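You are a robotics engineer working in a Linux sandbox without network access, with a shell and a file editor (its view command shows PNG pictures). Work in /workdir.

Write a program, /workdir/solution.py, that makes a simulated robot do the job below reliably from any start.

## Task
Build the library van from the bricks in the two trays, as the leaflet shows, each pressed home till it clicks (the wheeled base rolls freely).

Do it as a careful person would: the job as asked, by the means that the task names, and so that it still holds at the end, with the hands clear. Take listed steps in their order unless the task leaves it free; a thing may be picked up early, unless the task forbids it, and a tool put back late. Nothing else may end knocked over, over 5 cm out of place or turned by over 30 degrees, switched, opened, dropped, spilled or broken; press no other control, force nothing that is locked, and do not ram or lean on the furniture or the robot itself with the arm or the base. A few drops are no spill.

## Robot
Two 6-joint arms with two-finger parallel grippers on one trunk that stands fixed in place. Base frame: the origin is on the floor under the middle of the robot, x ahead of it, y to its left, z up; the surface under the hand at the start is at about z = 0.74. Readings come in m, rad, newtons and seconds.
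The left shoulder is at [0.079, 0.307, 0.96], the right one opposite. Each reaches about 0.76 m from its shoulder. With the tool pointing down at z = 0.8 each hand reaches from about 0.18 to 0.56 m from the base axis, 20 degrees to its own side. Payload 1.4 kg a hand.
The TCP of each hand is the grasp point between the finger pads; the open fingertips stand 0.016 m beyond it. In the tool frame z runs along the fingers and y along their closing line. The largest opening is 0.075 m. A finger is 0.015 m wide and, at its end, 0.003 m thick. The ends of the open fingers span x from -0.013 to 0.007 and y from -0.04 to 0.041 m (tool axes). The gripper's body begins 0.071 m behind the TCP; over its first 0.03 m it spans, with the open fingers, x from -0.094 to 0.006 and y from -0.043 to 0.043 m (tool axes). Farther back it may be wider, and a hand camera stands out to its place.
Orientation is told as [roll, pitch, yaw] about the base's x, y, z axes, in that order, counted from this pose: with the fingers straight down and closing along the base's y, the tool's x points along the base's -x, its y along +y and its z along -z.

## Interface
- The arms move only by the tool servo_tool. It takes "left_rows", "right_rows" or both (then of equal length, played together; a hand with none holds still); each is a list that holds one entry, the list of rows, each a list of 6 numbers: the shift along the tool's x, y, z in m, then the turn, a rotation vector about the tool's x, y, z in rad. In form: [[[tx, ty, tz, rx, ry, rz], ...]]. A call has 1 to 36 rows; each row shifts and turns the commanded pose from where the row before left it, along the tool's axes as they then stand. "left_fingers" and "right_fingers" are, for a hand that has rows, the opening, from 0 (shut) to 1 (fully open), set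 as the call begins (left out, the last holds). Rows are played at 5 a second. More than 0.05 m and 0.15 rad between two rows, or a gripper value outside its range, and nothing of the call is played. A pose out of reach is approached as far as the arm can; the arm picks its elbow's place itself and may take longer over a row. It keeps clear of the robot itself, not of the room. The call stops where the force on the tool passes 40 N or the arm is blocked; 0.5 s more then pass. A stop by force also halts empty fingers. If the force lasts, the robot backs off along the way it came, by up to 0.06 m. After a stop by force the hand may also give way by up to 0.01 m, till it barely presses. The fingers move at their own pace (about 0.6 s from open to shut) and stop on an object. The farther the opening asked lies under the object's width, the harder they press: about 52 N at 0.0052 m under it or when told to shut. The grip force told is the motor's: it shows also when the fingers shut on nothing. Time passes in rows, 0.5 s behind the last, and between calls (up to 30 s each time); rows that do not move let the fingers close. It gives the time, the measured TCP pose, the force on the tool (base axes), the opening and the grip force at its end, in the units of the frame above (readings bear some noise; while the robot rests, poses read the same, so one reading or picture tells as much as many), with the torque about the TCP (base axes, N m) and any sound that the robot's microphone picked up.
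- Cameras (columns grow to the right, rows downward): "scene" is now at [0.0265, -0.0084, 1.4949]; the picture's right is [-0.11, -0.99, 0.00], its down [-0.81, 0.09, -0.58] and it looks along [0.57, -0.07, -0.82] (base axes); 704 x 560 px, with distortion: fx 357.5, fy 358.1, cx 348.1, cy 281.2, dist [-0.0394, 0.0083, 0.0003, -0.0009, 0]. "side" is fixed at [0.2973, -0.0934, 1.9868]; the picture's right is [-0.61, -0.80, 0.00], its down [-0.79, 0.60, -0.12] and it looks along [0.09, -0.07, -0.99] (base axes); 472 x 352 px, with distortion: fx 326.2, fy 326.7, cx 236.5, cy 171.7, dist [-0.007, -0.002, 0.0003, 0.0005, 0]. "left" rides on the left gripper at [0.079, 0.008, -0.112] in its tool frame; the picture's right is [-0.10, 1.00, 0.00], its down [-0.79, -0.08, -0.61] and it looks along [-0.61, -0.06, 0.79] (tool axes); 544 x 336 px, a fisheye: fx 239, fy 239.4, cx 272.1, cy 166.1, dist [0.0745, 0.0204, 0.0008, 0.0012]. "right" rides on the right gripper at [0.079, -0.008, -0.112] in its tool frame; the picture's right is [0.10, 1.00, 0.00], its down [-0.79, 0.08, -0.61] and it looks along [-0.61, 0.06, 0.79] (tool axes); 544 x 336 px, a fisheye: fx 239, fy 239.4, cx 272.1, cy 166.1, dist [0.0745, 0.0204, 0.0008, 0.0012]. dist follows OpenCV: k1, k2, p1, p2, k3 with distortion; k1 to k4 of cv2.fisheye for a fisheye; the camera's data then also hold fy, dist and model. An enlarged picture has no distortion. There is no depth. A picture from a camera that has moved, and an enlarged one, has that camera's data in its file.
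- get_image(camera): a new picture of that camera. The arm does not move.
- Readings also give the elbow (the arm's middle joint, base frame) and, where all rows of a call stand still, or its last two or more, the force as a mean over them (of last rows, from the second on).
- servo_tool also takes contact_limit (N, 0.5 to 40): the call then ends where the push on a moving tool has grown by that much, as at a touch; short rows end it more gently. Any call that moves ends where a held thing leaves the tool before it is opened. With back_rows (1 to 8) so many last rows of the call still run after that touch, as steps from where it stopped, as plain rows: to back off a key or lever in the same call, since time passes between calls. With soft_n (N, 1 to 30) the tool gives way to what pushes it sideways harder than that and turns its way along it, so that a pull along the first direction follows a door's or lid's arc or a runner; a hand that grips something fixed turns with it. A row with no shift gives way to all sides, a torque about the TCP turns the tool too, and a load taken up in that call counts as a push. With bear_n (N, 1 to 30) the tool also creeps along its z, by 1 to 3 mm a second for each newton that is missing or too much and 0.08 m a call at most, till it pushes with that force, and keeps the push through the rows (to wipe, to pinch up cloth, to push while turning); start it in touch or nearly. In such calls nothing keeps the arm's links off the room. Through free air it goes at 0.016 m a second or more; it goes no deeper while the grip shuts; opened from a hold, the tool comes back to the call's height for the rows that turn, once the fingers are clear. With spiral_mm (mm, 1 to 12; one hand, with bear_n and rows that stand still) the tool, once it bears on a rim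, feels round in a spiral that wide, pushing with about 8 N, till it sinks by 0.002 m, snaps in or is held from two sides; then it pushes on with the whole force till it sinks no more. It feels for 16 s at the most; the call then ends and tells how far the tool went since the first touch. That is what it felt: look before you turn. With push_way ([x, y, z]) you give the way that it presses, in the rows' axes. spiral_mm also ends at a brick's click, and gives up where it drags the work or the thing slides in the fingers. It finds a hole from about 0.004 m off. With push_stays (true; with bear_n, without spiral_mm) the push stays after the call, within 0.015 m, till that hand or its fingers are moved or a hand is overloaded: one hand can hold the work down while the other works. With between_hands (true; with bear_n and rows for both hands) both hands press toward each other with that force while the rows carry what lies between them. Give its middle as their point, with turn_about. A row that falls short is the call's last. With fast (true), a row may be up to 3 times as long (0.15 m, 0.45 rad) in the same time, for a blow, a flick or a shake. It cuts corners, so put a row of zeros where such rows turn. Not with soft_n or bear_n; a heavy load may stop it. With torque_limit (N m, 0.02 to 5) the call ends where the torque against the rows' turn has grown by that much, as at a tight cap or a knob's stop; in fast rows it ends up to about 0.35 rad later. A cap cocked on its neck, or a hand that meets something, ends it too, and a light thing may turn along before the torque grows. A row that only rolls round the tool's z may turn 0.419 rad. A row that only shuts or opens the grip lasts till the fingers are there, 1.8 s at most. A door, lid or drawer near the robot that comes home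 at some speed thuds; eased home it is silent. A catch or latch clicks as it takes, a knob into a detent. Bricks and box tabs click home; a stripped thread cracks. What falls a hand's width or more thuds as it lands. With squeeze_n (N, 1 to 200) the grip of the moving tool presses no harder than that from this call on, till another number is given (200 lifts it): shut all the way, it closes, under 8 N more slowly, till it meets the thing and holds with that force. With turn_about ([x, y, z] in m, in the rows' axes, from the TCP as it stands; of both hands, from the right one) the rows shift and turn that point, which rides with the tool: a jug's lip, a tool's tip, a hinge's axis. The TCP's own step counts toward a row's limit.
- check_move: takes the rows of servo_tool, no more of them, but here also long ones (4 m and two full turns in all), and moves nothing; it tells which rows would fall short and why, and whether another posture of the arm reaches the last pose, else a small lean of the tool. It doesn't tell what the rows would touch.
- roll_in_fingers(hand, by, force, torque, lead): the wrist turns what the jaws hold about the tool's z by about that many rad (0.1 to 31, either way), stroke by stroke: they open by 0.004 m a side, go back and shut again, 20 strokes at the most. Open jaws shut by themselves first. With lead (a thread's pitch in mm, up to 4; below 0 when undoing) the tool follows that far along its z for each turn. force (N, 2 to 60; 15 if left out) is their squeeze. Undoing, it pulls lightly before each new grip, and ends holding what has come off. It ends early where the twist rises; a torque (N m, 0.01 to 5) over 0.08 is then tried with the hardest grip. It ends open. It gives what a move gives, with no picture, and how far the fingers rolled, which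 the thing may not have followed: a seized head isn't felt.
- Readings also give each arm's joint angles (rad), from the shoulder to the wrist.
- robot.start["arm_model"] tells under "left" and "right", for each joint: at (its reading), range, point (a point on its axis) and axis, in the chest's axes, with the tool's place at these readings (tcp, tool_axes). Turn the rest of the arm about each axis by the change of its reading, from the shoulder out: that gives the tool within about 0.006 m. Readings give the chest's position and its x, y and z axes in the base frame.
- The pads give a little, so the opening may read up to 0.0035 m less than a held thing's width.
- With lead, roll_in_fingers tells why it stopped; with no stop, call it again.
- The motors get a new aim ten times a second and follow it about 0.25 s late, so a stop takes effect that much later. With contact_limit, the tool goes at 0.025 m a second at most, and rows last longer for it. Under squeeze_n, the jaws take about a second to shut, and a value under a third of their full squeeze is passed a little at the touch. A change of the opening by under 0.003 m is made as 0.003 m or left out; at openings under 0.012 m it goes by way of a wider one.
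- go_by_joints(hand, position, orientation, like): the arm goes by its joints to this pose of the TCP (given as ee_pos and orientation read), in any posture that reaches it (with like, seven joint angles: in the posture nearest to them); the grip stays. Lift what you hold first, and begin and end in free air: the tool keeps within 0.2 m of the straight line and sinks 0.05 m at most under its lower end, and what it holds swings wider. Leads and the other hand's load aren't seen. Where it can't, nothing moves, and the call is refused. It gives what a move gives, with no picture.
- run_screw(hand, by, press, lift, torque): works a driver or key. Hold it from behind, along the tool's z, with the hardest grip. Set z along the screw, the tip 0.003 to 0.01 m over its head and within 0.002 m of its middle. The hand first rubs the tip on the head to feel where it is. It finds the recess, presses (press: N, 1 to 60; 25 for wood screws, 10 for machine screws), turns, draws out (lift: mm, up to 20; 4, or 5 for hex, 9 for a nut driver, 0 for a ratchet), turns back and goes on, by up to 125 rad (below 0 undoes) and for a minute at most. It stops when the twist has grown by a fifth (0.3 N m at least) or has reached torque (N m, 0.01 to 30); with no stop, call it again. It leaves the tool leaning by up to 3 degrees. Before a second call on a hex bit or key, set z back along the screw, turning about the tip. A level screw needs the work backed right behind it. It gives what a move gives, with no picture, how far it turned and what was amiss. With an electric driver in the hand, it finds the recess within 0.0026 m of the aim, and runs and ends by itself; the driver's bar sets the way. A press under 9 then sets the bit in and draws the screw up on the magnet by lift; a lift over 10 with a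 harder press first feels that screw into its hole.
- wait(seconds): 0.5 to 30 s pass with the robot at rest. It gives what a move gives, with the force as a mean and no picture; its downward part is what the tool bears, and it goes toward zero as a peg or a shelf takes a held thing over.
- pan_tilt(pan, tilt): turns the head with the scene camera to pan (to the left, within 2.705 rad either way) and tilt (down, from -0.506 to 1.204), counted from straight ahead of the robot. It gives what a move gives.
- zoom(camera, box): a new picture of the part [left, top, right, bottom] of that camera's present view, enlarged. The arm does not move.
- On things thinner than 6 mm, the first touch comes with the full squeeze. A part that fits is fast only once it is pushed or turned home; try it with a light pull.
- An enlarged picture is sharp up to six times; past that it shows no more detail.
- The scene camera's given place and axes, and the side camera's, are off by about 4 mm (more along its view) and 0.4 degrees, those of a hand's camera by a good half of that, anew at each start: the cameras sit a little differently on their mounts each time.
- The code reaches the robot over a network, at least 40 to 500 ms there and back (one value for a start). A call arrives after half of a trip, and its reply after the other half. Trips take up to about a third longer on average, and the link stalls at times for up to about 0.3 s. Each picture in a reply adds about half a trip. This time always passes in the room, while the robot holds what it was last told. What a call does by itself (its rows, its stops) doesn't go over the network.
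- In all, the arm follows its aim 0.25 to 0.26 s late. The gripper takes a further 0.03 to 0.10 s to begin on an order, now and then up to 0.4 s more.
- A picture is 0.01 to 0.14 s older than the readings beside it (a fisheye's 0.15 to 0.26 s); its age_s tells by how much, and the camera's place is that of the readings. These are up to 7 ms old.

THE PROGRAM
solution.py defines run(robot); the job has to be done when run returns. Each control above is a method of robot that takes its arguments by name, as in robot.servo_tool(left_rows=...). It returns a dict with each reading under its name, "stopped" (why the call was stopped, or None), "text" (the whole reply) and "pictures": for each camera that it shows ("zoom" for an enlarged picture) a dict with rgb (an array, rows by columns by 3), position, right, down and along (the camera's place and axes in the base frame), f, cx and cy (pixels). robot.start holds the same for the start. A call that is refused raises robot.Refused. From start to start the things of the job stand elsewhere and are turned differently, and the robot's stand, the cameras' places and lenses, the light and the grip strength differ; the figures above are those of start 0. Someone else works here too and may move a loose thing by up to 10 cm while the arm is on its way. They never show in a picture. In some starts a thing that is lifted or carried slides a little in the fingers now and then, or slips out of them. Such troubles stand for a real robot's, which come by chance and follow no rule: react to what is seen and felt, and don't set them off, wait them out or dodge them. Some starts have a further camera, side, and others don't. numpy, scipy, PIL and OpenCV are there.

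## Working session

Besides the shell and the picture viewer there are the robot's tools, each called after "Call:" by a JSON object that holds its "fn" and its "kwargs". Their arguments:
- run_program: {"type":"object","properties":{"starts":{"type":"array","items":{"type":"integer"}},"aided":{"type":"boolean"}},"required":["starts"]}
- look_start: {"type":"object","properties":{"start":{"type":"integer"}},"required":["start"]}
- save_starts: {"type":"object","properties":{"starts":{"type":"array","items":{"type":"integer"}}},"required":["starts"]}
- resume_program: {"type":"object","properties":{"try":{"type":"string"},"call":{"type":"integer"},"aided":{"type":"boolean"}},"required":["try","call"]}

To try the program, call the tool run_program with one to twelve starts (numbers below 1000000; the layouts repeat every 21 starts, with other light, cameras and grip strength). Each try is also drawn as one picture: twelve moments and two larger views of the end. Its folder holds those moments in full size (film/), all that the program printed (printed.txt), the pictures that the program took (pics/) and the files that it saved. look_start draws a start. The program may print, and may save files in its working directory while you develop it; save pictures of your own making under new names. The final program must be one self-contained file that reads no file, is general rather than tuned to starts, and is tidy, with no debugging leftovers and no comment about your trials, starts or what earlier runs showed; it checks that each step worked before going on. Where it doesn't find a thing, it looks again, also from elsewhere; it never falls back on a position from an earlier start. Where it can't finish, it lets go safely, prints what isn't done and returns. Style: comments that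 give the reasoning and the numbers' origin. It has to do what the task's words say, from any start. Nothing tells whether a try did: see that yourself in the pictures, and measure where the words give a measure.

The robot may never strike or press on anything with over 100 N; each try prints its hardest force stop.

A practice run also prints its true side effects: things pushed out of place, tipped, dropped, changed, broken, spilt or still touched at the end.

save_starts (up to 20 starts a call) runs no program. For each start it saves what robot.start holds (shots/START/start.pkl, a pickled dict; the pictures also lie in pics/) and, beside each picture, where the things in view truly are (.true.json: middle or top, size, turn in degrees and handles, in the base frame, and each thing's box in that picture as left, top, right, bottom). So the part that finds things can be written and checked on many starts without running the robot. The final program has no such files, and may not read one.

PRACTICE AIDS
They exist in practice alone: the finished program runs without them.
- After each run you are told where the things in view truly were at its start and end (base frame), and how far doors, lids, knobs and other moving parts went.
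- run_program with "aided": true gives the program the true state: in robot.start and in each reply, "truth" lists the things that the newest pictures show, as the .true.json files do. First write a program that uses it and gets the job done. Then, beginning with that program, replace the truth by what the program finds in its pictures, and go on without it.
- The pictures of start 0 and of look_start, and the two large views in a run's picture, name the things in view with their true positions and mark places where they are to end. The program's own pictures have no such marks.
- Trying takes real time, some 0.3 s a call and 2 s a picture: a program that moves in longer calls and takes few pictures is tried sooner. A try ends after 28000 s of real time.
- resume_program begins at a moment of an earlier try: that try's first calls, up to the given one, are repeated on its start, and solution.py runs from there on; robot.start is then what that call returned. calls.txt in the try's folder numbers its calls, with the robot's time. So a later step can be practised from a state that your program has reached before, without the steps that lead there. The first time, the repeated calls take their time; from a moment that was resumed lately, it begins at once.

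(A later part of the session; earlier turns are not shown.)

```bash
cd /workdir && cat dev/x10.py dev/x9.py; cat runs/059_start184/solution.py runs/059_start184/printed.txt runs/060_start184/solution.py runs/060_start184/printed.txt| cut -c1-400; cat src/45_hand.py; cat src/90_run.py
```

```text
# dev only: pulls on the newest part
from lib import *
def go(job):
    hand=job.builder; slot,below=job.mounted[-1],SHAPES['base']
    for o in job.mounted[:-1]: below=below.joined(SHAPES[o.kind],o.frame)
    job.mounted.pop(); job.van.shape=below
    part=Part(slot.colour,slot.kind,job.van.frame@slot.frame); job.parts.append(part)
    def show(t):
        r=job.robot.get_image(camera=hand.name)
        print(t,job.sounds,hand.force,[(x['name'][:26],x['centre'][2],x['tilt']) for x in r['truth'] if 'slop' in x['name'] or 'wheel' in x['name']])
    show('before')
    _,_,grip=min(itertools.islice(job.ways_to_take(part,[hand],job.grips_to_mount(slot),job.obstacles(part)),4),key=lambda w:w[0])
    try: job.pick(hand,part,grip)
    except Trouble as t: print(t)
    show('lifted'); hand.read(job.robot.wait(seconds=10)); show('held')
# dev only: now and then leaves a part lying on top of its studs, and withholds some clicks from the program
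from lib import *
def go(robot,p,q):
    job=Job(robot); rng=np.random.default_rng(int(robot.start['pictures']['left']['position'][0]*1e4))
    seat,read,judge,done,true=Builder.seat,Arm.read,Builder.judge_by_sight,[],[]
    def deaf_read(self,reply):
        heard=str(reply.get('heard')); true.extend(re.findall('click|pop',heard))
        if heard=='click' and 'pop' not in self.sounds and rng.random()<p:
            note('WITHHELD'); reply=dict(reply,heard=None)
        read(self,reply)
    def bad_seat(self,slot):
        true.clear()
        if slot in done or rng.random()>q: return seat(self,slot)
        done.append(slot); hand=self.builder
        away,aim=self.free_side(slot),Aim(slot.kind,unit(hand.hold[0,:2]))
        a=rng.uniform(0,6.283); way=away[:2] if np.linalg.norm(away)>.5 else np.array([np.cos(a),np.sin(a)])
        aim.spot=aim.spot+way*rng.uniform(.9,1.6)*MM; aim.promise=lambda s:float(np.linalg.norm(s-aim.spot)<.3*MM); aim.met_neighbour=lambda s:None
        up=self.line_up(slot,self.come_down(slot,away),aim,away)
        if up is None:
            hand.glide(shift(z=self.van.shape.high[2]-slot.frame[2,3]+3*MM)@hand.tool); return seat(self,slot)
        hand.touch(hand.hold[:3,3],up[1]-3*MM); hand.relax(); note('FAKED',slot=str(slot),spot=up[0]*1e3)
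    def noting_judge(self):
        n,slot=len(self.mounted),self.mounted[-1]; judge(self); note('JUDGED',slot=str(slot),kept=n==len(self.mounted),true=list(true))
    Arm.read,Builder.seat,Builder.judge_by_sight=deaf_read,bad_seat,noting_judge
    try: job.work()
    except Enough: pass
def run(robot):
    print(robot.start.get('heard'), robot.start['time'])
    for t in robot.start.get('truth',[]):
        if any(c in str(t) for c in ('blue','red','yellow one','wheeled')): print(t)
    r=robot.wait(seconds=0.5); print(r.get('heard'))
    r=robot.get_image(camera='right')
    for t in r.get('truth',[]):
        if any(c in str(t) for c in ('blue','red','yellow one','wheeled')): print(t)
None 973.4
{'name': 'black wheeled base', 'centre': [0.397, -0.184, 0.758], 'size': [0.128, 0.09, 0.036], 'yaw': 111.0, 'tilt': 0, 'foot_top_z': [0.74, 0.776]}
{'name': 'red one-by-two brick', 'centre': [0.411, -0.222, 0.803], 'size': [0.032, 0.016, 0.023], 'yaw': 21.0, 'tilt': 1, 'foot_top_z': [0.791, 0.815]}
{'name': 'yellow one-by-two brick', 'centre': [0.405, -0.207, 0.803], 'size': [0.032, 0.016, 0.023], 'yaw': -160.0, 'tilt': 0, 'foot_top_z': [0.791, 0.815]}
{'name': 'blue one-by-two brick', 'centre': [0.399, -0.191, 0.806], 'size': [0.032, 0.016, 0.023], 'yaw': -161.0, 'tilt': 1, 'foot_top_z': [0.795, 0.818]}
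click
{'name': 'black wheeled base', 'centre': [0.396, -0.184, 0.758], 'size': [0.128, 0.09, 0.036], 'yaw': 111.0, 'tilt': 0, 'foot_top_z': [0.74, 0.776]}
{'name': 'red one-by-two brick', 'centre': [0.41, -0.221, 0.803], 'size': [0.032, 0.016, 0.023], 'yaw': 21.0, 'tilt': 1, 'foot_top_z': [0.791, 0.815]}
{'name': 'yellow one-by-two brick', 'centre': [0.405, -0.206, 0.803], 'size': [0.032, 0.016, 0.023], 'yaw': -160.0, 'tilt': 0, 'foot_top_z': [0.791, 0.815]}
{'name': 'blue one-by-two brick', 'centre': [0.399, -0.191, 0.803], 'size': [0.032, 0.016, 0.023], 'yaw': -161.0, 'tilt': 0, 'foot_top_z': [0.791, 0.815]}
import time
def blue(r): return [t['centre'] for t in r.get('truth',[]) if 'blue' in t['name']]
def run(robot):
    print(robot.start.get('heard'), robot.start['time'], blue(robot.start))
    r=robot.zoom(camera='right',box=[220,150,320,250]); print('zoom',[k for k in r], r.get('heard'), r['text'][:200], blue(r))
    time.sleep(0.3)
    r=robot.servo_tool(right_rows=[[[0]*6]*2]); print('servo',r.get('heard'),r['time'],blue(r))
    r=robot.zoom(camera='right',box=[220,150,320,250]); print('zoom', r.get('heard'), r['text'][:200], blue(r))
    r=robot.wait(seconds=0.5); print('wait',r.get('heard'),r['time'],blue(r))
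None 973.4 [[0.399, -0.191, 0.806]]
zoom ['stopped', 'text', '5.21 times; it has an f, cx and cy of its own', 'truth', 'pictures'] None 5.21 times; it has an f, cx and cy of its own [[0.399, -0.191, 0.803]]
servo None 975.2 [[0.399, -0.191, 0.803]]
zoom None 5.21 times; it has an f, cx and cy of its own [[0.399, -0.191, 0.803]]
wait None 976.9 [[0.399, -0.191, 0.803]]


class Hand(Arm):
    """An arm with its camera, which teaches it where it truly is.

    The errors are: offset and gain of each joint's reading, a shift and a turn of
    the whole arm, and a shift and a turn of the tool against the last joint.
    """

    ERROR_SPREAD = np.r_[[0.04] * 6, 0.01, 0.02, 0.02, 0.02, 0.01, 0.005,
                         0.015, 0.008, 0.008, 0.01, 0.02, 0.01, [0.001] * 3, [0.004] * 3]
    USUAL = np.array([0, 0.8, 1.3, 1.0, 1.57, 0])       # where the gains have no effect
    UNEXPLAINED = np.r_[[0.8 * MM] * 3, [0.3 * DEG] * 3]    # what this model leaves over in a look

    def __init__(self, robot, hand, sounds):
        super().__init__(robot, hand, sounds)
        self.lens = robot.start["pictures"][hand]
        self.mount = inverse(self.link.forward(self.joints)) @ camera_pose(self.lens)
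        self.sightings = []                 # the last ones of the van and of other parts, 20 of each
        self.set_errors(np.zeros(24))
        self.held = self.hold = None        # the part in the fingers and its pose in the tool's axes
        self.taken_at = None                # the tool's pose when it took that part
        self.hold_score = 0.0               # how well the last picture agreed with the hold

    def set_errors(self, errors):
        self.errors = errors
        self.offsets, self.gains = errors[:6], errors[6:12]
        self.footing = shift(*self.link.points[0]) @ pose_of(errors[12:18]) @ shift(*-self.link.points[0])
        self.flange = pose_of(errors[18:])

    def true_joints(self, joints):
        return joints + self.offsets + self.gains * (joints - self.USUAL)

    def tool_at(self, joints):
        return self.footing @ self.link.forward(self.true_joints(joints)) @ self.flange

    @property
    def tool(self):
        return self.tool_at(self.joints)

    def joints_for(self, tools):
        """Joint readings that put the tool at this pose, or at each of these."""
        true = self.link.solve(inverse(self.footing) @ tools @ inverse(self.flange))
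        return (true - self.offsets + self.gains * self.USUAL) / (1 + self.gains)

    def slack(self, tools):
        return self.link.slack(self.joints_for(tools))

    def learn(self, seen, of_van, expected, vagueness, key):
        """Take in that a thing lying flat near `expected` was seen at `seen`.

        vagueness: how far its x, y and yaw may be from the expected ones.
        Sightings with the same key are of one thing that has not moved.
        """
        others, alike = ([old for old in self.sightings if old[0] == group] for group in (not of_van, of_van))
        newest = (of_van, self.joints, inverse(self.tool) @ seen, expected, vagueness, key)
        self.sightings = others + alike[-19:] + [newest]
        things = {}
        for *_, vagueness, key in self.sightings:
            things.setdefault(key, (24 + 3 * len(things), vagueness))
        spread = np.concatenate([self.ERROR_SPREAD] + [vagueness for _, vagueness in things.values()])
        values = np.r_[self.errors, np.zeros(3 * len(things))]
        for step in range(3):
            normal, pull = np.diag(spread ** -2.0), -values / spread ** 2
            for _, joints, in_tool, expected, _, key in self.sightings:
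                first = things[key][0]
                tool, axes, points = self.link.chain(self.true_joints(joints))
                tool = self.footing @ tool @ self.flange
                found, (x, y, yaw) = tool @ in_tool, values[first:first + 3]
                truth = shift(x, y) @ turned(expected, yaw)
                miss = np.r_[found[:3, 3] - truth[:3, 3], turn_vector(found[:3, :3] @ truth[:3, :3].T)]
                rates = np.zeros((6, len(values)))
                rates[:, :6] = np.vstack([np.cross(axes, found[:3, 3] - apply(self.footing, points)).T, axes.T])
                rates[:, 6:12] = rates[:, :6] * (joints - self.USUAL)
                for column, frame in ((12, shift(*self.link.points[0])), (18, tool)):
                    rates[:3, column:column + 3] = rates[3:, column + 3:column + 6] = frame[:3, :3]
                    rates[:3, column + 3:column + 6] = np.cross(frame[:3, :3].T, found[:3, 3] - frame[:3, 3]).T
                rates[[0, 1, 5], [first, first + 1, first + 2]] = -1
                weights = self.UNEXPLAINED ** -2.0
                if step:    # a sighting that fits badly counts for less
                    weights = weights / (1 + (miss ** 2 @ weights) / 25)
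                normal += rates.T @ (rates * weights[:, None])
                pull -= rates.T @ (weights * miss)
            values = values + np.linalg.solve(normal, pull)
            self.set_errors(values[:24])
        return self.tool @ in_tool

    def command(self, aims, fingers=None):
        super().command(aims, fingers)
        if self.held and self.opening < NOTHING_HELD:
            raise Trouble(f"the {self.held} is not in the fingers")

    def look(self, points, margin=0.0):
        """An enlarged picture that shows these points with a margin (m) around them."""
        camera = self.tool @ self.mount
        local = apply(inverse(camera), points)
        pixels = lens_pixels(self.lens, local)
        size = np.array(self.lens["rgb"].shape[1::-1])
        # 46 pixels make the sixfold enlargement, past which there is no more detail.
        half = np.ptp(pixels, axis=0).max() / 2 + margin * self.lens["f"] / np.linalg.norm(local.mean(0))
        half = np.clip(half, 46, 120)
        middle = np.clip((pixels.min(0) + pixels.max(0)) / 2, half, size - half)
        box = [int(x) for x in np.r_[middle - half, middle + half]]
        return Picture(self.robot.zoom(camera=self.name, box=box)["pictures"]["zoom"], camera)

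    def finger_screens(self):
        return make_fingers(self.opening).solids.moved(self.tool)

    def find_own_fingers(self):
        """Correct the camera's place on its mount by where it sees the open fingers; False if it can't tell.

        The place is least sure along the view, which shows in how far apart the fingers look.
        """
        fingers = make_fingers(self.opening)
        picture = self.look(apply(self.tool, fingers.edges[:, :3]), 5 * MM)
        sight = unit(apply(self.tool, (0, 0, FINGERTIP)) - picture.eye)
        guesses = search(picture, fingers, [shift(*sight * far * MM) @ self.tool for far in range(-14, 15, 2)],
                         7 * MM, lying=False)
        fit = max((refine(picture, fingers, guess, [5 * MM] * 3 + [0.003] * 3, 1.5 * MM, prior=self.tool)
                   for _, guess in guesses[:5]), key=lambda fit: fit.score)
        note("fingers", hand=self.name, score=fit.score, miss=inverse(self.tool) @ fit.frame, picture=picture,
             shapes=[(fingers, fit.frame)])
        if fit.score > 0.28:    # one finger alone scores about 0.2
            self.mount = inverse(fit.frame) @ picture.camera
        return fit.score > 0.28

    def glide(self, tool, step=0.008, **options):
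        """Go there in a straight line, as far as the arm reaches."""
        start = self.tool
        way, rotation = tool[:3, 3] - start[:3, 3], turn_vector(tool[:3, :3] @ start[:3, :3].T)
        count = int(max(np.linalg.norm(way) / step, np.linalg.norm(rotation) / 0.08)) + 2
        path = self.joints_for(np.array([pose(turn(rotation * t) @ start[:3, :3], start[:3, 3] + way * t)
                                         for t in eased(count)]))
        self.follow(path, **options)

    def poise(self, tool, bound_for, fingers=None):
        """Settle at a pose, each joint coming from the side that it will go on from."""
        goal = self.joints_for(tool)
        if self.link.slack(goal) < 0:
            raise Rethink(f"the {self.name} arm does not reach that far")
        # A joint that has no part in it always comes from the same side, so that its play stays the same.
        ways = np.where(self.joints_for(bound_for) > goal - 0.002, 1, -1)
        self.settle(goal, ways, fingers)

    def touch(self, point, drop):
        """Lower a point that rides on the tool by the shoulder alone, so that it ends with a light push."""
        aim = self.aim.copy()
        lever = -self.link.jacobian(self.true_joints(self.joints), point)[2, SHOULDER]
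        aim[SHOULDER] = self.motors[SHOULDER] + drop / lever + self.link.dead_band(self.joints)[SHOULDER] + 0.006
        self.command(list(np.linspace(self.aim, aim, 8)[1:]) + [aim])

    def presses(self, point, forces):
        """Push straight down with that point, by each of these forces in turn."""
        touching = self.aim.copy()
        per_newton = -self.link.jacobian(self.true_joints(self.joints), point)[2] / STIFFNESS
        for force in forces:
            pushing = touching + force * per_newton
            with contextlib.suppress(Trouble):      # a part that snaps home can jolt the arm into a stop
                self.command(list(np.linspace(self.aim, pushing, 9)[1:]) + [pushing] * 4)
            note("  press", n=force, force=self.force)
            yield force
            if self.stopped:
                return

    def relax(self):
        """Take the push away. The joints spring back as it goes, so this takes two rounds."""
        for share in (0.8, 1):
            self.command(list(np.linspace(self.aim, self.aim + share * (self.motors - self.aim), 5)[1:]))


# ---------------------------------------------------------------------------
# The job
# ---------------------------------------------------------------------------

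class Job(Builder):
    """Follows the leaflet, and starts over from what it sees whenever a step goes wrong."""

    def __init__(self, robot):
        super().__init__(robot)
        self.searched = False       # whether the hands have looked for what the last survey did not find

    def open_slots(self):
        """What is still to be mounted, in order: from the rear, and from the builder's side.

        So each part has its neighbours on one side or in one corner only. What stands
        behind the rear axle comes last, as pressing on it needs studs of the same height ahead.
        """
        side = 0 if self.builder is None else apply(inverse(self.van.frame), self.builder.link.points[0])[1]
        return [slot for step in LEAFLET
                for slot in sorted(step, key=lambda slot: (slot.u <= -3, slot.u, -side * slot.v))
                if slot not in self.mounted]

    def missing(self):
        """Models of the parts that are still needed and have not been found."""
        counts = collections.Counter((slot.colour, slot.kind) for slot in self.open_slots())
        counts.subtract((part.colour, part.kind) for part in self.parts)
        return [Part(*name) for name in counts.elements()]

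    def parts_for(self, slot):
        return [part for part in self.parts if (part.colour, part.kind) == (slot.colour, slot.kind)]

    def survey(self):
        """Find the van and all loose parts with the scene camera."""
        for hand in self.hands:
            self.park(hand)
        self.hands[0].read(self.robot.pan_tilt(pan=0, tilt=1.0))
        if self.furniture is None:
            self.furniture = Furniture(self.robot.get_image(camera="scene")["pictures"]["scene"])
        tiles = [self.robot.zoom(camera="scene", box=[x, y, x + 190, y + 151])["pictures"]["zoom"]
                 for x in (20, 180, 340, 500) for y in (150, 270)]
        gone, self.vanished, self.searched = self.vanished, None, False

        def credible(part):
            # What the head sees where a hand has just found nothing is left for the hands to search for.
            return str(part) != str(gone) or np.linalg.norm(part.middle - gone.middle) > 0.015

        view = Overview(Picture(stitch(tiles, self.furniture.work_space())), self.furniture, credible=credible)
        vans = view.find([Part("black", "base", shape=self.van and self.van.shape)])
        if not vans:
            raise Trouble("the van is not to be seen")
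        # What lies on the van can't be told from it in this view.
        self.van, self.parts = vans[0], vans + [part for part in self.parts if part.perched and part is not self.van]
        self.parts += view.find(self.missing())
        note("SURVEY", missing=[str(p) for p in self.missing()], lying=[str(p) for p in self.parts if p.rest],
             picture=view.picture, shapes=[(part.shape, part.frame) for part in self.parts])

    def look_from_above(self, hand, spot, best_yaw=180):
        """Hold the camera 0.3 m over a spot; at a yaw of 180 it is on the far side, where the head does not see."""
        views = [(yaw, pose(pointing(yaw * DEG, tilt * DEG), (*spot, TABLE)) @ shift(x=-0.03, z=-0.2))
                 for yaw in range(0, 360, 30) for tilt in (0, 25, -25)]
        _, tool = max(views, key=lambda view: min(hand.slack(view[1]), 0.15) - abs(view[0] - best_yaw) / 3000)
        self.travel(hand, hand.joints_for(tool), FULL_OPENING)

    def scan(self, hand, spot):
        """Add the missing parts that the hand's camera shows clearly and whole around a spot."""
        picture, fingers = hand.look(np.array([(*spot, TABLE)]), 0.2), hand.finger_screens()

        def credible(part):
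            # A tray's pale corner can pass for a white part, but with much less evidence than a real one.
            corners = apply(part.frame, part.shape.box.hulls[0])
            return (part.evidence > (35 if part.colour == "white" else 20)
                    and picture.holds(picture.project(corners)[0], 10).all()
                    and not fingers.hide(corners, picture.eye).any())

        self.parts += Overview(picture, self.furniture, self.parts, credible).find(self.missing())
        note("SEARCH", missing=[str(p) for p in self.missing()], picture=picture, evidence=[round(p.evidence) for p in self.parts[-4:]],
             shapes=[(part.shape, part.frame) for part in self.parts])

    def seek_on_van(self, hand):
        """Add the dropped parts that have come to lie on the van.

        In any one picture the van's own studs can pass for a part, so a find has to hold from three sides.
        """
        van, views = self.van, []
        for yaw in (60, 300, 180):
            self.look_from_above(hand, van.middle[:2], yaw)
            self.locate(hand, van, 0.025)
            views.append((hand.look(apply(van.frame, van.shape.corners), 0.015), van.frame, hand.finger_screens()))
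            note("VIEW", picture=views[-1][0], keep=(views[-1][0].rgb, views[-1][0].f, views[-1][0].centre, van.frame, [_SLOTS.index(s) for s in self.mounted], hand.tool, hand.opening, [(p.colour, p.kind) for p in self.missing()]))
        levels = np.unique(van.shape.studs[:, 2].round(4)) + van.frame[2, 3] + TOUCH / 2

        def agreement(part, place):
            scores = []
            for picture, frame, fingers in views:
                fit = refine(picture, part.shape, frame @ place, [2 * MM] * 3 + [0.03] * 3, 2 * MM, fingers)
                scores.append(fit.score * self.has_colour(picture, part, fit, fingers))
            return min(scores)

        for part in (part for part in self.missing() if str(part) in self.dropped):
            places = [inverse(frame) @ match.frame
                      for (picture, frame, fingers), u, level in itertools.product(views, (-3, 0, 3), levels)
                      for match in self.matches_in(picture, part, apply(frame, (u * PITCH, 0, 0)), level, fingers)[:8]]
            places += [part.shape.upside_down(place) for place in places]
            best = max(places, key=functools.partial(agreement, part), default=None)
            note("SEEK", part=str(part), best=best, agreement=sorted([round(float(agreement(part, p)), 2) for p in places])[::-1][:8],
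                 picture=views[-1][0], shapes=[(part.shape, van.frame @ best)] if places else [])
            if places and agreement(part, best) > 0.38:
                part.frame = van.frame @ best
                self.parts.append(part)

    def search_table(self):
        """Look for what is missing with the hands' cameras: on and around the van first, then all over the table."""
        self.searched = True
        for hand in sorted(self.hands, key=lambda hand: hand is not self.builder):
            self.seek_on_van(hand)      # which also shows the hand where it is
            side = np.sign(hand.link.points[0, 1])
            spots = [self.van.middle[:2] + (0.05, y) for y in (-0.06, 0.06)]
            for spot in spots + [(x, side * y) for y in (0.07, 0.22, 0.37, 0.52) for x in (0.32, 0.43, 0.54, 0.65)]:
                if not self.missing():
                    return
                self.look_from_above(hand, spot)
                self.scan(hand, spot)

    def recover(self):
        """Get the hands empty and clear of the table."""
        for hand in self.hands:
            part = hand.held
            if part and hand.opening > NOTHING_HELD:
                hand.glide(shift(z=0.03) @ hand.tool)
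                self.set_aside(hand)
            elif part:
                part.frame = hand.tool @ hand.hold
                self.let_go(hand, 0.03)
                if part is not self.van:
                    self.parts.remove(part)
                    self.dropped.add(str(part))
                    if np.linalg.norm((part.middle - self.van.middle)[:2]) < 0.1:
                        self.seek_on_van(hand)
            elif hand.tool[2, 3] < TABLE + 0.2:
                self.let_go(hand, hand.opening + 0.01)

    def listen(self):
        """A part under strain can pop out of its latch some 15 s later, so the last ones get time for that."""
        self.park(self.builder)
        self.builder.read(self.robot.wait(seconds=30))
        return self.unlatched() <= 0

    def step(self):
        """The next move; True once there is nothing more to do."""
        if self.builder is None:
            for hand in self.hands:
                if not hand.find_own_fingers():     # the table is a better background than the room
                    self.look_from_above(hand, (0.45, hand.link.points[0, 1]))
                    hand.find_own_fingers()
            self.choose_site()
        if self.prepare_site():
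            return False
        if self.sounds or self.unlatched():
            self.latch()
            return False
        if not self.open_slots():
            return self.listen()
        if self.missing() and not self.searched:
            self.search_table()
            return False
        slot = self.open_slots()[0]
        if not self.parts_for(slot):
            raise Trouble(f"no {slot.colour} {slot.kind} is to be seen")
        self.advance(slot, self.parts_for(slot))
        return False

    def work(self):
        troubles, moves, known, done = 0, 0, self.van is not None, False
        while not done and troubles < 9 and moves < (36 if self.open_slots() else 6):
            checkpoint(self)
            mounted, moves = len(self.mounted), moves + 1
            try:
                if not known:
                    self.recover()
                    self.survey()
                    known = True
                done = self.step()
            except Exception as trouble:    # also a refused call, or a fit that breaks down on a poor picture
                note("TROUBLE", what=str(trouble) if isinstance(trouble, Trouble) else __import__("traceback").format_exc())
                print(f"Starting the step anew: {trouble}.")
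                if not isinstance(trouble, Rethink) or any(hand.held for hand in self.hands):
                    troubles, known = troubles + 1, False
            if len(self.mounted) > mounted:
                troubles = moves = 0
        self.finish()

    def finish(self):
        """Leave the hands empty and clear, and tell what is not done."""
        for _ in range(3):
                self.recover()
                for hand in self.hands:
                    self.park(hand)
                break
        for slot in self.open_slots():
            print(f"Not done: the {slot} is not mounted.")
        if self.unlatched() + self.loose > 0:
            print(f"Not done: {self.unlatched() + self.loose} of the mounted parts have not clicked.")


def run(robot):
    Job(robot).work()
```

```bash
cd /workdir && cat src/60_work.py; grep -n "LEAFLET" -A32 src/20_shapes.py | head -80; cat dev/mont.py
```

```text
# ---------------------------------------------------------------------------
# Handling single parts
# ---------------------------------------------------------------------------

PARKED = np.array([-0.5, -0.1, 1.62, 1.3, 1.57, 0])     # either arm; clear of the head's view
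FIRST_LOOK, LAST_LOOK = 0.055, 0.026    # how far behind its grip the tool stands when it looks
WIDEST_LOOK = 0.04                      # a part that is farther from its place is left to the scene camera
FAIR_FIT = 0.42                         # a right model finds about 0.55 of its edges, a mere outline 0.35
ANY_POSE = [0.01] * 3 + [0.1] * 3       # the spread of a fit that is not held to a level
LEAST_ROOM = 2.5 * MM                   # beside a finger: the arm stops within about 1.5 mm


class Bench:
    """The table with what is on it, and the two hands that work there."""

    def __init__(self, robot):
        self.robot = robot
        self.sounds = []                        # a brick clicks as it latches, and pops if it comes loose again
        self.hands = [Hand(robot, name, self.sounds) for name in ("left", "right")]
        self.failures = []                      # grips gone wrong: the hand, and the tool's poses as planned and tried
        self.dropped = set()                    # names of the parts that have slipped out of a hand
        self.vanished = None                    # the part that a close look has just failed to find
        self.furniture, self.van, self.parts, self.mounted = None, None, [], []

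    def obstacles(self, *ignored, loose=True):
        solids = self.furniture.solids
        for part in self.parts:
            if part not in ignored and (loose or part is self.van):
                solids += (part.shape.solids if part is self.van else part.shape.box).moved(part.frame)
        return Obstacles(solids)

    @staticmethod
    def raised(hand, joints, height):
        """Joint angles that hold the tool as these do, but at least that high and, if need be, nearer."""
        tool = hand.tool_at(joints)
        inward = (hand.link.points[0] - tool[:3, 3]) * (1, 1, 0)
        tool = shift(z=max(0, TABLE + height - tool[2, 3])) @ tool
        lifted = hand.joints_for(np.array([shift(*inward * share) @ tool for share in np.arange(0, 0.5, 0.03)]))
        reached = hand.link.slack(lifted) > 0.01
        return lifted[reached.argmax()] if reached.any() else joints - (0, 2 * height, 0, 0, 0, 0)

    @staticmethod
    def way_room(hand, path, openings, obstacles):
        room, load = np.inf, box_points(hand.held.shape.box.hulls[0], 0.008) if hand.held else None
        for joints in path:
            tool = hand.tool_at(joints)
            room = min(room, tool[2, 3] - FINGERTIP - TABLE, *(obstacles.room(tool, opening) for opening in openings))
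            if hand.held:
                points = apply(tool @ hand.hold, load)
                room = min(room, obstacles.distance(points).min(), points[:, 2].min() - TABLE)
        return room

    def travel(self, hand, goal, fingers=None):
        """Go to these joint angles by the lowest of a few ways that keeps clear."""
        for other in self.hands:
            if other is not hand and np.abs(goal - PARKED).max() > 0.05:
                self.park(other)
        start, obstacles = hand.joints, self.obstacles(hand.held)
        openings = {round(opening, 3) for opening in (hand.opening, fingers) if opening is not None}
        enough = min(0.018, 0.8 * self.way_room(hand, [start, goal], openings, obstacles))
        routes = [[]] + [[self.raised(hand, start, height), self.raised(hand, goal, height)]
                         for height in (0.09, 0.12, 0.16, 0.2)]
        routes.append([routes[-1][0], np.r_[(start[0] + goal[0]) / 2, PARKED[1:5], (start[5] + goal[5]) / 2],
                       routes[-1][1]])
        ways = []
        for stations in routes:
            path = joint_path(start, *stations, goal)
            fine = np.linspace(np.array([start] + path[:-1]), np.array(path), 3)[1:].reshape(-1, 6)
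            ways.append((self.way_room(hand, fine, openings, obstacles), path))
            if ways[-1][0] >= enough:
                break
        room, path = max(ways, key=lambda way: way[0])
        note("travel", hand=hand.name, route=len(ways), room=room * 1e3)
        hand.follow(path, fingers)

    def park(self, hand):
        if np.abs(hand.joints - PARKED).max() > 0.05:
            if self.furniture is None:
                hand.follow(joint_path(hand.joints, PARKED))
            else:
                self.travel(hand, PARKED)

    def screens(self, hand, target):
        """All that may hide the target from the hand's camera."""
        solids = hand.finger_screens()
        for part in self.parts:
            if part not in (target, hand.held) and np.linalg.norm(part.middle - target.middle) < 0.13:
                solids += part.shape.bodies.moved(part.frame)
        if hand.held not in (None, target):
            solids += hand.held.shape.solids.moved(hand.tool @ hand.hold)
        return solids

    def locate(self, hand, part, reach):
        """Find a part near its last place in a close-up, and note where it is."""
        rough = len(hand.sightings) < 2     # the hand's errors are still unknown
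        reach, leeway = max(reach, 0.025 * rough), 0.03 if rough else 0.012
        picture = hand.look(apply(part.frame, part.shape.corners), reach)
        screens = self.screens(hand, part)
        spread = ANY_POSE if rough or part.perched or part.leaning else lying_spread(0.005, 0.005, 0.02, 0.1)
        fit = fit_near(picture, part.shape, part.frame, reach, spread, screens)
        if part is self.van or reach > 8 * MM:      # the van may have rolled at any time
            fit = in_right_row(picture, part.shape, fit, spread, screens)
        if part is not self.van and reach > 8 * MM and (fit.score < FAIR_FIT or str(part) in self.dropped):
            fit = self.second_thoughts(picture, part, fit, spread, screens)
        note("locate", hand=hand.name, part=str(part), score=fit.score, miss=inverse(part.frame) @ fit.frame,
             picture=picture, shapes=[(part.shape, fit.frame)], screens=screens, keep=(part.colour, part.kind, part.frame, reach, rough, screens.hulls, len(self.mounted)))
        if not self.believable(picture, part, fit, screens, leeway):
            if reach < WIDEST_LOOK:
                part.seen_as = None
                self.locate(hand, part, WIDEST_LOOK)
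                return
            if part is not self.van:
                self.parts.remove(part)
                self.vanished = part
            raise Trouble(f"the {part} is not where it was")
        if np.abs(fit.frame - part.frame)[:3, :3].max() > 0.3:
            part.frame, part.seen_as = fit.frame, None
            raise Rethink(f"the {part} lies otherwise than was thought")
        if part.perched or str(part) in self.dropped and Part(part.colour, part.kind, fit.frame).leaning:
            part.frame = fit.frame      # only what lies flat can teach the hand
            return
        moved = np.linalg.norm((fit.frame - part.frame)[:2, 3]) > leeway
        if part.seen_as is None or moved:
            vagueness = (0.03 if moved else 5 * MM,) * 2 + (1.0,)
            part.seen_as = (self.furniture.settled(part.shape, part.frame), vagueness, object())
        part.frame = hand.learn(fit.frame, part is self.van, *part.seen_as)

    def confirm(self, hand, part, reach):
        """Locate a part that the hand is bound for. The room on the way was only checked for its old place."""
        before = part.middle
        self.locate(hand, part, reach)
        if np.linalg.norm(part.middle - before) > 1.4 * reach:
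            raise Rethink(f"the {part} lies elsewhere than was thought")

    def believable(self, picture, part, fit, screens, leeway):
        """Whether a fit shows the part.

        When a part has been taken away, its model catches on the van's studs or on a finger's
        edges. So beyond the leeway from its old place it has to fit well and lie in plain view.
        """
        if part is self.van:
            return fit.score > 0.2
        found = Part(part.colour, part.kind, fit.frame)
        if np.linalg.norm(found.middle - part.middle) > leeway:
            seen, facing = (visible_edges(picture, part.shape, fit.frame, solids) for solids in (screens, None))
            in_view = picture.holds(picture.project(apply(fit.frame, seen[:, :3]))[0]).sum() / len(facing)
            if fit.score < FAIR_FIT or in_view < 0.6 or found.overlaps(self.van):
                return False
        return fit.score > 0.25 and self.has_colour(picture, part, fit, screens)

    def second_thoughts(self, picture, part, fit, spread, screens):
        """This fit, or a clearly better one with the part turned or on another side.

        Another side is unlikely unless the part has fallen.
        """
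        tilted = part.perched or part.leaning or str(part) in self.dropped and fit.score < FAIR_FIT
        frames = [part.shape.upside_down(fit.frame)] + [
            other.frame for other in self.matches_in(picture, part, part.middle, part.bottom, screens, tilted)[:3]]
        others = [refine(picture, part.shape, frame, ANY_POSE if tilted else spread, 1.2 * MM, screens)
                  for frame in frames]

        def credit(other):
            likely = part.shape.rest_at(other.frame) == part.rest or str(part) in self.dropped
            return evidence_of(other) * (1 if other is fit else 0.9 if likely else 0.5)

        return max([fit] + [other for other in others if other.score > 0.33], key=credit)

    @staticmethod
    def colour_in(picture, colour):
        return colour_mask(colour, *hue_saturation_value(picture.smooth, np.percentile(picture.smooth, 80)), True)

    def has_colour(self, picture, part, fit, screens):
        """Whether what lies there has the part's colour; the one-by-two bricks differ in nothing else.

        Glare can whiten a whole face, so where the shape fits well it is enough that no other colour shows more.
        """
        inside = silhouette(picture, part.shape.bodies.moved(fit.frame))
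        clear = inside & ~silhouette(picture, screens)      # the rest may be hidden, or lie before a screen

        def shown(colour, where=clear):
            return (where & self.colour_in(picture, colour)).sum()

        return shown(part.colour, inside) > inside.sum() / 20 and (
            shown(part.colour) + (inside & ~clear).sum() > inside.sum() / 3
            or fit.score > FAIR_FIT and part.colour == max(HUES, key=shown))

    def matches_in(self, picture, part, point, height, screens, tilted=True):
        """How the part may lie, on any side and perhaps tilted, near a point on that level; the likeliest first."""
        pixel, models = picture.project(np.r_[point[:2], height + 0.01])[0], part.on_each_side()
        if tilted:
            picture.level_spread = (5 * MM, 0.1)
            tilts = [spin(*axis * angle * DEG) for axis in np.eye(2) for angle in (-38, -19, 19, 38)]
            models += [Part(part.colour, part.kind, tilt @ model.frame) for model in models for tilt in tilts]
        matches = matches_near(picture, self.colour_in(picture, part.colour), models,
                               pixel, 0.025, lambda _: height, screens)
        return sorted((match for match in matches if not match.overlaps(self.van)), key=lambda match: -match.evidence)

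    @staticmethod
    def opening_for(tool, width, obstacles):
        """The opening that leaves the fingers most room on both sides, and that room."""
        best = (-1, 0)
        for gap in (7 * MM, 4.5 * MM, 3 * MM):
            opening = min(FULL_OPENING, width + 2 * gap)
            room = obstacles.room(tool, opening)
            if room > 0:
                room = min(room, *(obstacles.room(tool @ shift(z=-back), opening) for back in (0.02, 0.045)))
            best = max(best, (min(room, (opening - width) / 2), opening))
            if room > gap:
                break
        return best[::-1]

    def pick(self, hand, part, grip):
        note("PICK", hand=hand.name, part=str(part), cost=grip.cost, reach=float(hand.link.reach(part.middle)))
        tools = [part.frame @ grip.tool]
        self.failures.append((hand, tools))     # until it has worked
        self.travel(hand, hand.joints_for(tools[0] @ shift(z=-FIRST_LOOK)), FULL_OPENING)
        self.confirm(hand, part, 0.015)
        tools.append(part.frame @ grip.tool)
        opening, room = self.opening_for(tools[1], grip.width, self.obstacles(part))
        if room < LEAST_ROOM - MM or hand.slack(tools[1]) < 0.03:
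            raise Rethink(f"the {part} has to be taken in another way")
        for attempt in range(6):
            tool = part.frame @ grip.tool
            hand.poise(tool @ shift(z=-LAST_LOOK), tool, opening)
            self.confirm(hand, part, 5 * MM)
            miss = twist_of(inverse(part.frame @ grip.tool) @ hand.tool)
            note("  above", miss=pose_of(miss), room=room * 1e3)
            if np.abs(miss[:2]).max() < (1.2 + 0.3 * attempt) * MM:
                break
        # Down along the tool, with the joints that have no part in that left alone.
        tool = part.frame @ grip.tool
        low = apply(tool, (0, 0, FINGERTIP))[2] < part.bottom + 3 * MM
        hand.glide(hand.tool @ shift(z=MM * low - miss[2]), step=0.006, free=not low)
        for attempt in range(4):
            miss = (inverse(tool) @ hand.tool)[:3, 3]
            note("  at grip", miss=inverse(tool) @ hand.tool, force=hand.force)
            if (np.abs(miss) < np.array([3, 4, 2.5]) * MM + 0.7 * attempt * MM).all():
                break
            if miss[2] < -6 * MM and np.linalg.norm(hand.force) > 10:
                raise Trouble(f"the fingers have met something on their way to the {part}")
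            hand.glide(tool, step=0.002, free=not low)
        else:
            raise Trouble(f"the {hand.name} hand does not get to the {part}")
        hand.set_fingers(0)
        note("  shut", miss=inverse(tool) @ hand.tool, force=hand.force, opening=hand.opening)
        width = np.ptp(part.shape.bodies.hulls[0], axis=0)[np.abs(grip.tool[:3, 1]).argmax()]
        if not width - 6 * MM < hand.opening < grip.width + 6 * MM:
            raise Trouble(f"the fingers have not shut on the {part}")
        hold, part.seen_as = inverse(hand.tool) @ part.frame, None
        hand.held, hand.hold, hand.taken_at = part, squared(hold, part.shape), hand.tool
        up = shift(z=0.03) @ hand.tool
        hand.glide(up if hand.slack(up) > 0.01 else hand.tool @ shift(z=-0.04))
        self.check_hold(hand, hold)
        self.failures.pop()

    @staticmethod
    def fit_held(hand, picture, screens, *other_holds):
        """Search for the part in the fingers. Between the pads it can only slide and tip."""
        shape, tool = hand.held.shape, hand.tool
        middle = apply(hand.hold, shape.middle)
        sight = unit((middle - hand.mount[:3, 3]) * (1, 0, 1))
        tipped = [shift(*middle + sight * depth * MM) @ spin(y=tip * DEG) @ shift(*-middle) @ hand.hold
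                  for depth in (-10, -5, 0, 5, 10) for tip in (-20, -10, 0, 10, 20)]
        # Seen from the side, a brick looks much the same when it is tipped, so what is expected counts for more.
        guesses = [(1.15, tool @ hold) for hold in (hand.hold, *other_holds)] + [
            (1, match) for _, match in search(picture, shape, list(tool @ tipped), 0.012, screens, lying=False)[:4]]
        spread = [0.004] * 3 + [0.06] * 3
        _, fit = max(((weight, refine(picture, shape, guess, spread, 3 * MM, screens)) for weight, guess in guesses),
                     key=lambda pair: pair[0] * pair[1].score * pair[1].count)
        return refine(picture, shape, fit.frame, spread, 1.2 * MM, screens)

    def check_hold(self, hand, *other_holds):
        """See how the part sits in the fingers."""
        part = hand.held
        part.frame = hand.tool @ hand.hold
        picture, screens = hand.look(apply(part.frame, part.shape.corners), 8 * MM), self.screens(hand, part)
        fit = self.fit_held(hand, picture, screens, *other_holds)
        note("hold", score=fit.score, miss=inverse(hand.tool @ hand.hold) @ fit.frame, picture=picture, opening=hand.opening,
             shapes=[(part.shape, fit.frame)], screens=screens, hold=hand.hold, keep=(part.kind, hand.tool))
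        if fit.score < 0.2:
            raise Trouble(f"the {part} does not sit in the fingers as it should")
        hand.hold, hand.hold_score = inverse(hand.tool) @ fit.frame, fit.score

    def landing(self, hand, frame, planned):
        """The tool's pose that gives the held part that pose, though it may have slid or tipped since the plan
        was made. Without room for that, the part is set down as it hangs."""
        shape, tool = hand.held.shape, frame @ inverse(hand.hold)
        if hand.slack(tool) > 0.02 and self.obstacles(hand.held).room(tool, hand.opening) > MM:
            return tool
        return shape.set_on(apply(frame, shape.corners)[:, 2].min(), planned @ hand.hold) @ inverse(hand.hold)

    def put_down(self, hand, frame, planned):
        part, tool = hand.held, self.landing(hand, frame, planned)
        note("PUT", hand=hand.name, part=str(part), at=frame)
        above = shift(z=0.025) @ tool
        self.travel(hand, hand.joints_for(above if hand.slack(above) > 0 else tool @ shift(z=-0.035)))
        with contextlib.suppress(Trouble):      # what can't be made out is set down by feel
            self.check_hold(hand)
        tool = self.landing(hand, frame, planned)
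        # The aim lies 3 mm under the surface, as the height is only known that well.
        hand.glide(shift(z=-3 * MM) @ tool, step=0.005, free=False)
        note("  down", miss=inverse(tool) @ hand.tool, force=hand.force)
        part.frame = self.furniture.settled(part.shape, hand.tool @ hand.hold)
        self.let_go(hand, self.opening_for(hand.tool, hand.opening, self.obstacles(part))[0])
        self.locate(hand, part, 9 * MM)

    @staticmethod
    def let_go(hand, opening):
        hand.held = None
        hand.set_fingers(opening)
        hand.glide(hand.tool @ shift(z=-0.045))
279:LEAFLET = [
280-    [Slot("teal", "brick 2x4", -2, v, 0, 0) for v in (-1, 1)],
281-    [Slot("teal", "brick 2x4", 1, 0, 0, 90), Slot("teal", "slope 2x4", 3, 0, 0, 0)],
282-    [Slot(colour, "brick 1x2", i - 2.5, 0, 3, 90) for i, colour in enumerate(("red", "yellow", "blue"))],
283-    [Slot(colour, "brick 1x2", i - 2.5, 0, 6, 90) for i, colour in enumerate(("green", "purple", "orange"))],
284-    [Slot("white", "window 1x2", 1, v, 3, 0) for v in (-1.5, 1.5)],
285-    [Slot("white", "window 1x4", u, 0, 3, 90) for u in (-3.5, 2.5)],
286-    [Slot("teal", "plate 2x4", -2, v, 9, 0) for v in (-1, 1)] + [Slot("white", "plate 3x4", 1.5, 0, 9, 90)],
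287-    [Slot("yellow", "slope 2x2", -3, 0, 10, 0), Slot("yellow", "slope 2x2", -1, 0, 10, 180),
288-     Slot("orange", "round 1x1", 1.5, -0.5, 10, 0)],
289-]
290-
291-
292-def studs_under(slot):
293-    """The studs that hold a part, in its own frame."""
294:    studs = [apply(other.frame, SHAPES[other.kind].studs) for step in LEAFLET for other in step]
295-    studs = apply(inverse(slot.frame), np.vstack(studs + [SHAPES["base"].studs]))
296-    return studs[(np.abs(studs) < (*SHAPES[slot.kind].high[:2], MM)).all(1)]
import sys,cv2,numpy as np
out,cols,h=sys.argv[1],int(sys.argv[2]),float(sys.argv[3])
ims=[cv2.imread(f) for f in sys.argv[4:]]
H=int(h*ims[0].shape[0]) if h<5 else int(h)
ims=[cv2.resize(i,(int(i.shape[1]*H/i.shape[0]),H),interpolation=cv2.INTER_AREA) for i in ims]
rows=[np.hstack(ims[k:k+cols]) for k in range(0,len(ims),cols)]
W=max(r.shape[1] for r in rows)
cv2.imwrite(out,np.vstack([np.pad(r,((0,2),(0,W-r.shape[1]),(0,0))) for r in rows]))
```

```bash
cd /workdir && for r in 065_start232 066_start237 066_start239 066_start243; do echo == $r; grep -h "no click" runs/$r/printed.txt; python - <<EOF
import re
c=[l.split() for l in open('/workdir/runs/$r/calls.txt')]
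s=''.join(x[3][0] for x in c)
for m in re.finditer('szzs{1,3}zz(?!z)',s): print(m.start()+1,m.end(),c[m.end()-1][1], s[max(0,m.start()-260):m.end()+12])
EOF
done; ls -ld --time-style=full-iso runs/05[79]_start184 runs/060_start184 runs/063* runs/064*; ls -l --time-style=full-iso runs/059_start184 runs/064_start187; grep -n "def ways_to_take" -A28 src/70_fetch.py; grep -n "class Porter" -A10 src/70_fetch.py; nproc
```

```text
== 065_start232
The white window 1x2 at (1, -1.5) has given no click of its own, but it has been pressed and sits flush.
928 933 1974.5 zsszszszszszssszszzszszszszsszszszsszsszszszszssssssssszszszssssssssszszssssssssszszssssssssszszszssssssssszszszssssssssszszssssssssszszssssssssszszssssssssszszssssssssszszszssssssssszszszssssssssszszssssssssszszszsssssssssszszssssssssszszssssssssszszsssssssssszzszzszszszszsssz
== 066_start237
The blue brick 1x2 at (-0.5, 0) has given no click of its own, but it has been pressed and sits flush.
779 785 1587.0 zzzzzzzszszszssszszssszsszszszssszszzszszszszszszszszszszsszsszsszszszssssssssszszssssssssszszssssssssszszszssssssssszszssssssssszszszssssssssszszssssssssszszszssssssssszszssssssssszszssssssssszszszssssssssszszszssssssssszszssssssssszszszssssssssszszszssssssssszzsszzszszszssszsz
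== 066_start239
The white plate 3x4 at (1.5, 0) has given no click of its own, but it has been pressed and sits flush.
1375 1381 2604.7 sszszssszszszszssssszszzszszszszszszszszszszszszszszszszszszsszsszsszszszszszszssszszssszszszszszssssszszzszszszszszszszszszszszszszsszszsszsszzspzzzzzzzzszszszszsssssszszssszszzssspzzzzzzzzszszszssssssssszszssssssssszszszszssssssssszszszssssssssszszszssssssssszzsszzszszszssszss
== 066_start243
The yellow brick 1x2 at (-1.5, 0) has given no click of its own, but it has been pressed and sits flush.
529 535 1201.5 szsszszszssszsszzszszszszszszszsszsszsszsszszszszssszsszssszsszszszssszsszzszszszszszszszsszsszsszszszssssssssszszssssssssszszssssssssszszssssssssszszssssssssszszszssssssssszszssssssssszszssssssssszszssssssssszszszssssssssszszssssssssszszssssssssszszszssssssssszzsszzsszszszssszs
drwxr-xr-x 6 agent agent 4096 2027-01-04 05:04:34.976497906 +0000 runs/057_start184
drwxr-xr-x 4 agent agent 4096 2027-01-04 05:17:46.116535728 +0000 runs/059_start184
drwxr-xr-x 4 agent agent 4096 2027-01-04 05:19:04.168539459 +0000 runs/060_start184
drwxr-xr-x 3 agent agent 4096 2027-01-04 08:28:44.225083497 +0000 runs/063_start184
drwxr-xr-x 5 agent agent 4096 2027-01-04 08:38:47.493112337 +0000 runs/064_start187
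runs/059_start184:
total 1452
-rw-r--r-- 1 agent agent    9951 1970-01-01 00:00:00.000000000 +0000 calls.txt
drwxr-xr-x 2 agent agent    4096 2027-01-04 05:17:46.108535727 +0000 film
-rw-r--r-- 1 agent agent 1455830 1970-01-01 00:00:00.000000000 +0000 film.png
drwxr-xr-x 2 agent agent    4096 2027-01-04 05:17:09.242930642 +0000 pics
-rw-r--r-- 1 agent agent    1242 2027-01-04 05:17:09.252533965 +0000 printed.txt
-rw-r--r-- 1 agent agent     408 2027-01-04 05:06:05.052075692 +0000 solution.py

runs/064_start187:
total 1544
-rw-r--r-- 1 agent agent    7374 1970-01-01 00:00:00.000000000 +0000 calls.txt
drwxr-xr-x 2 agent agent    4096 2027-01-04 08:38:47.489112337 +0000 film
-rw-r--r-- 1 agent agent 1459069 1970-01-01 00:00:00.000000000 +0000 film.png
drwxr-xr-x 2 agent agent    4096 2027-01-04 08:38:12.393110659 +0000 fits
-rw-r--r-- 1 agent agent   23844 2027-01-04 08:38:12.389110659 +0000 keep.pkl
-rw-r--r-- 1 agent agent   59479 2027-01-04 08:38:24.705111248 +0000 log.pkl
-rw-r--r-- 1 agent agent     743 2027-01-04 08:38:12.393110659 +0000 notes.txt
drwxr-xr-x 2 agent agent    4096 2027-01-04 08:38:24.701247860 +0000 pics
-rw-r--r-- 1 agent agent     308 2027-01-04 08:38:24.705111248 +0000 printed.txt
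-rw-r--r-- 1 agent agent     321 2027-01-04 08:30:29.459987457 +0000 solution.py
38:    def ways_to_take(self, part, hands, grips, obstacles):
39-        """(cost, hand, grip) of the ways that are in reach, have room and have not failed twice; the best first."""
40-        tools = part.frame @ np.array([grip.tool for grip in grips])
41-        costs = np.array([grip.cost for grip in grips]) + (lean_costs(part, grips) if part.leaning else 0)
42-        ways = [(cost + 0.06 / (slack + 0.04) + sway / MM + 4 * failed, hand, grip, sway) for hand in hands
43-                for grip, cost, slack, sway, failed in zip(grips, costs, ease(hand, tools),
44-                                                           hand.link.sway(hand.joints_for(tools)),
45-                                                           self.times_failed(hand, tools))
46-                if slack > 0 and failed < 2 and cost < np.inf]
47-        for cost, hand, grip, sway in sorted(ways, key=lambda way: way[0])[:250]:
48-            room = self.opening_for(part.frame @ grip.tool, grip.width, obstacles)[1]
49-            if room > LEAST_ROOM:
50-                yield cost + max(0, 1 - (room - sway) / (5 * MM)) * 3, hand, grip
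51-
52-    def on_site(self, points, margin=0.0):
53-        site = self.van.frame if self.van_stands_well() else self.site
54-        return (np.abs(apply(inverse(site), points)[..., :2]) < SITE + margin).all(-1)
55-
56-    def free_places(self, part, obstacles, shunned=None, lying=None):
57-        """Poses on the table or in a tray with room around them, and what each costs.
58-
59-        The part lies on the same side as now, or as in the given pose.
60-        """
61-        lying = part.shape.set_on(0, part.shape.rests[part.rest] if lying is None else lying)
62-        lying = shift(*-apply(lying, part.shape.middle)[:2]) @ lying
63-        spots = np.array([(x, y, TABLE + 9 * MM) for x in np.arange(self.furniture.front + 0.035, 0.6, 0.015)
64-                          for y in np.arange(-0.42, 0.421, 0.015)])
65-        radius = np.linalg.norm(apply(lying, part.shape.corners)[:, :2], axis=1).max()
66-        spare = np.minimum(obstacles.distance(spots, 0.08), spots[:, 0] - self.furniture.front - 0.01) - radius
24:class Porter(Bench):
25-    """Plans which hand takes a part by which grip, and where it sets it down."""
26-
27-    def __init__(self, robot):
28-        super().__init__(robot)
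29-        self.builder = None     # the hand that mounts the parts
30-        self.site = None        # where the van is to stand
31-
32-    def times_failed(self, hand, tools):
33-        """For each of these poses, how many grips within 20 mm and 12 degrees of it have gone wrong."""
34-        near = pose(np.full((3, 3), 0.2), [0.02] * 3) + MM
2
```

Call:
{"fn": "save_starts", "kwargs": {"starts": [232,237,239,243]}}

```text
shots/232: start.pkl, pics/000_scene.true.json, pics/000_right.true.json, pics/000_left.true.json, pics/000_side.true.json
shots/237: start.pkl, pics/000_scene.true.json, pics/000_right.true.json, pics/000_left.true.json, pics/000_side.true.json
shots/239: start.pkl, pics/000_scene.true.json, pics/000_right.true.json, pics/000_left.true.json, pics/000_side.true.json
shots/243: start.pkl, pics/000_scene.true.json, pics/000_right.true.json, pics/000_left.true.json, pics/000_side.true.json
```

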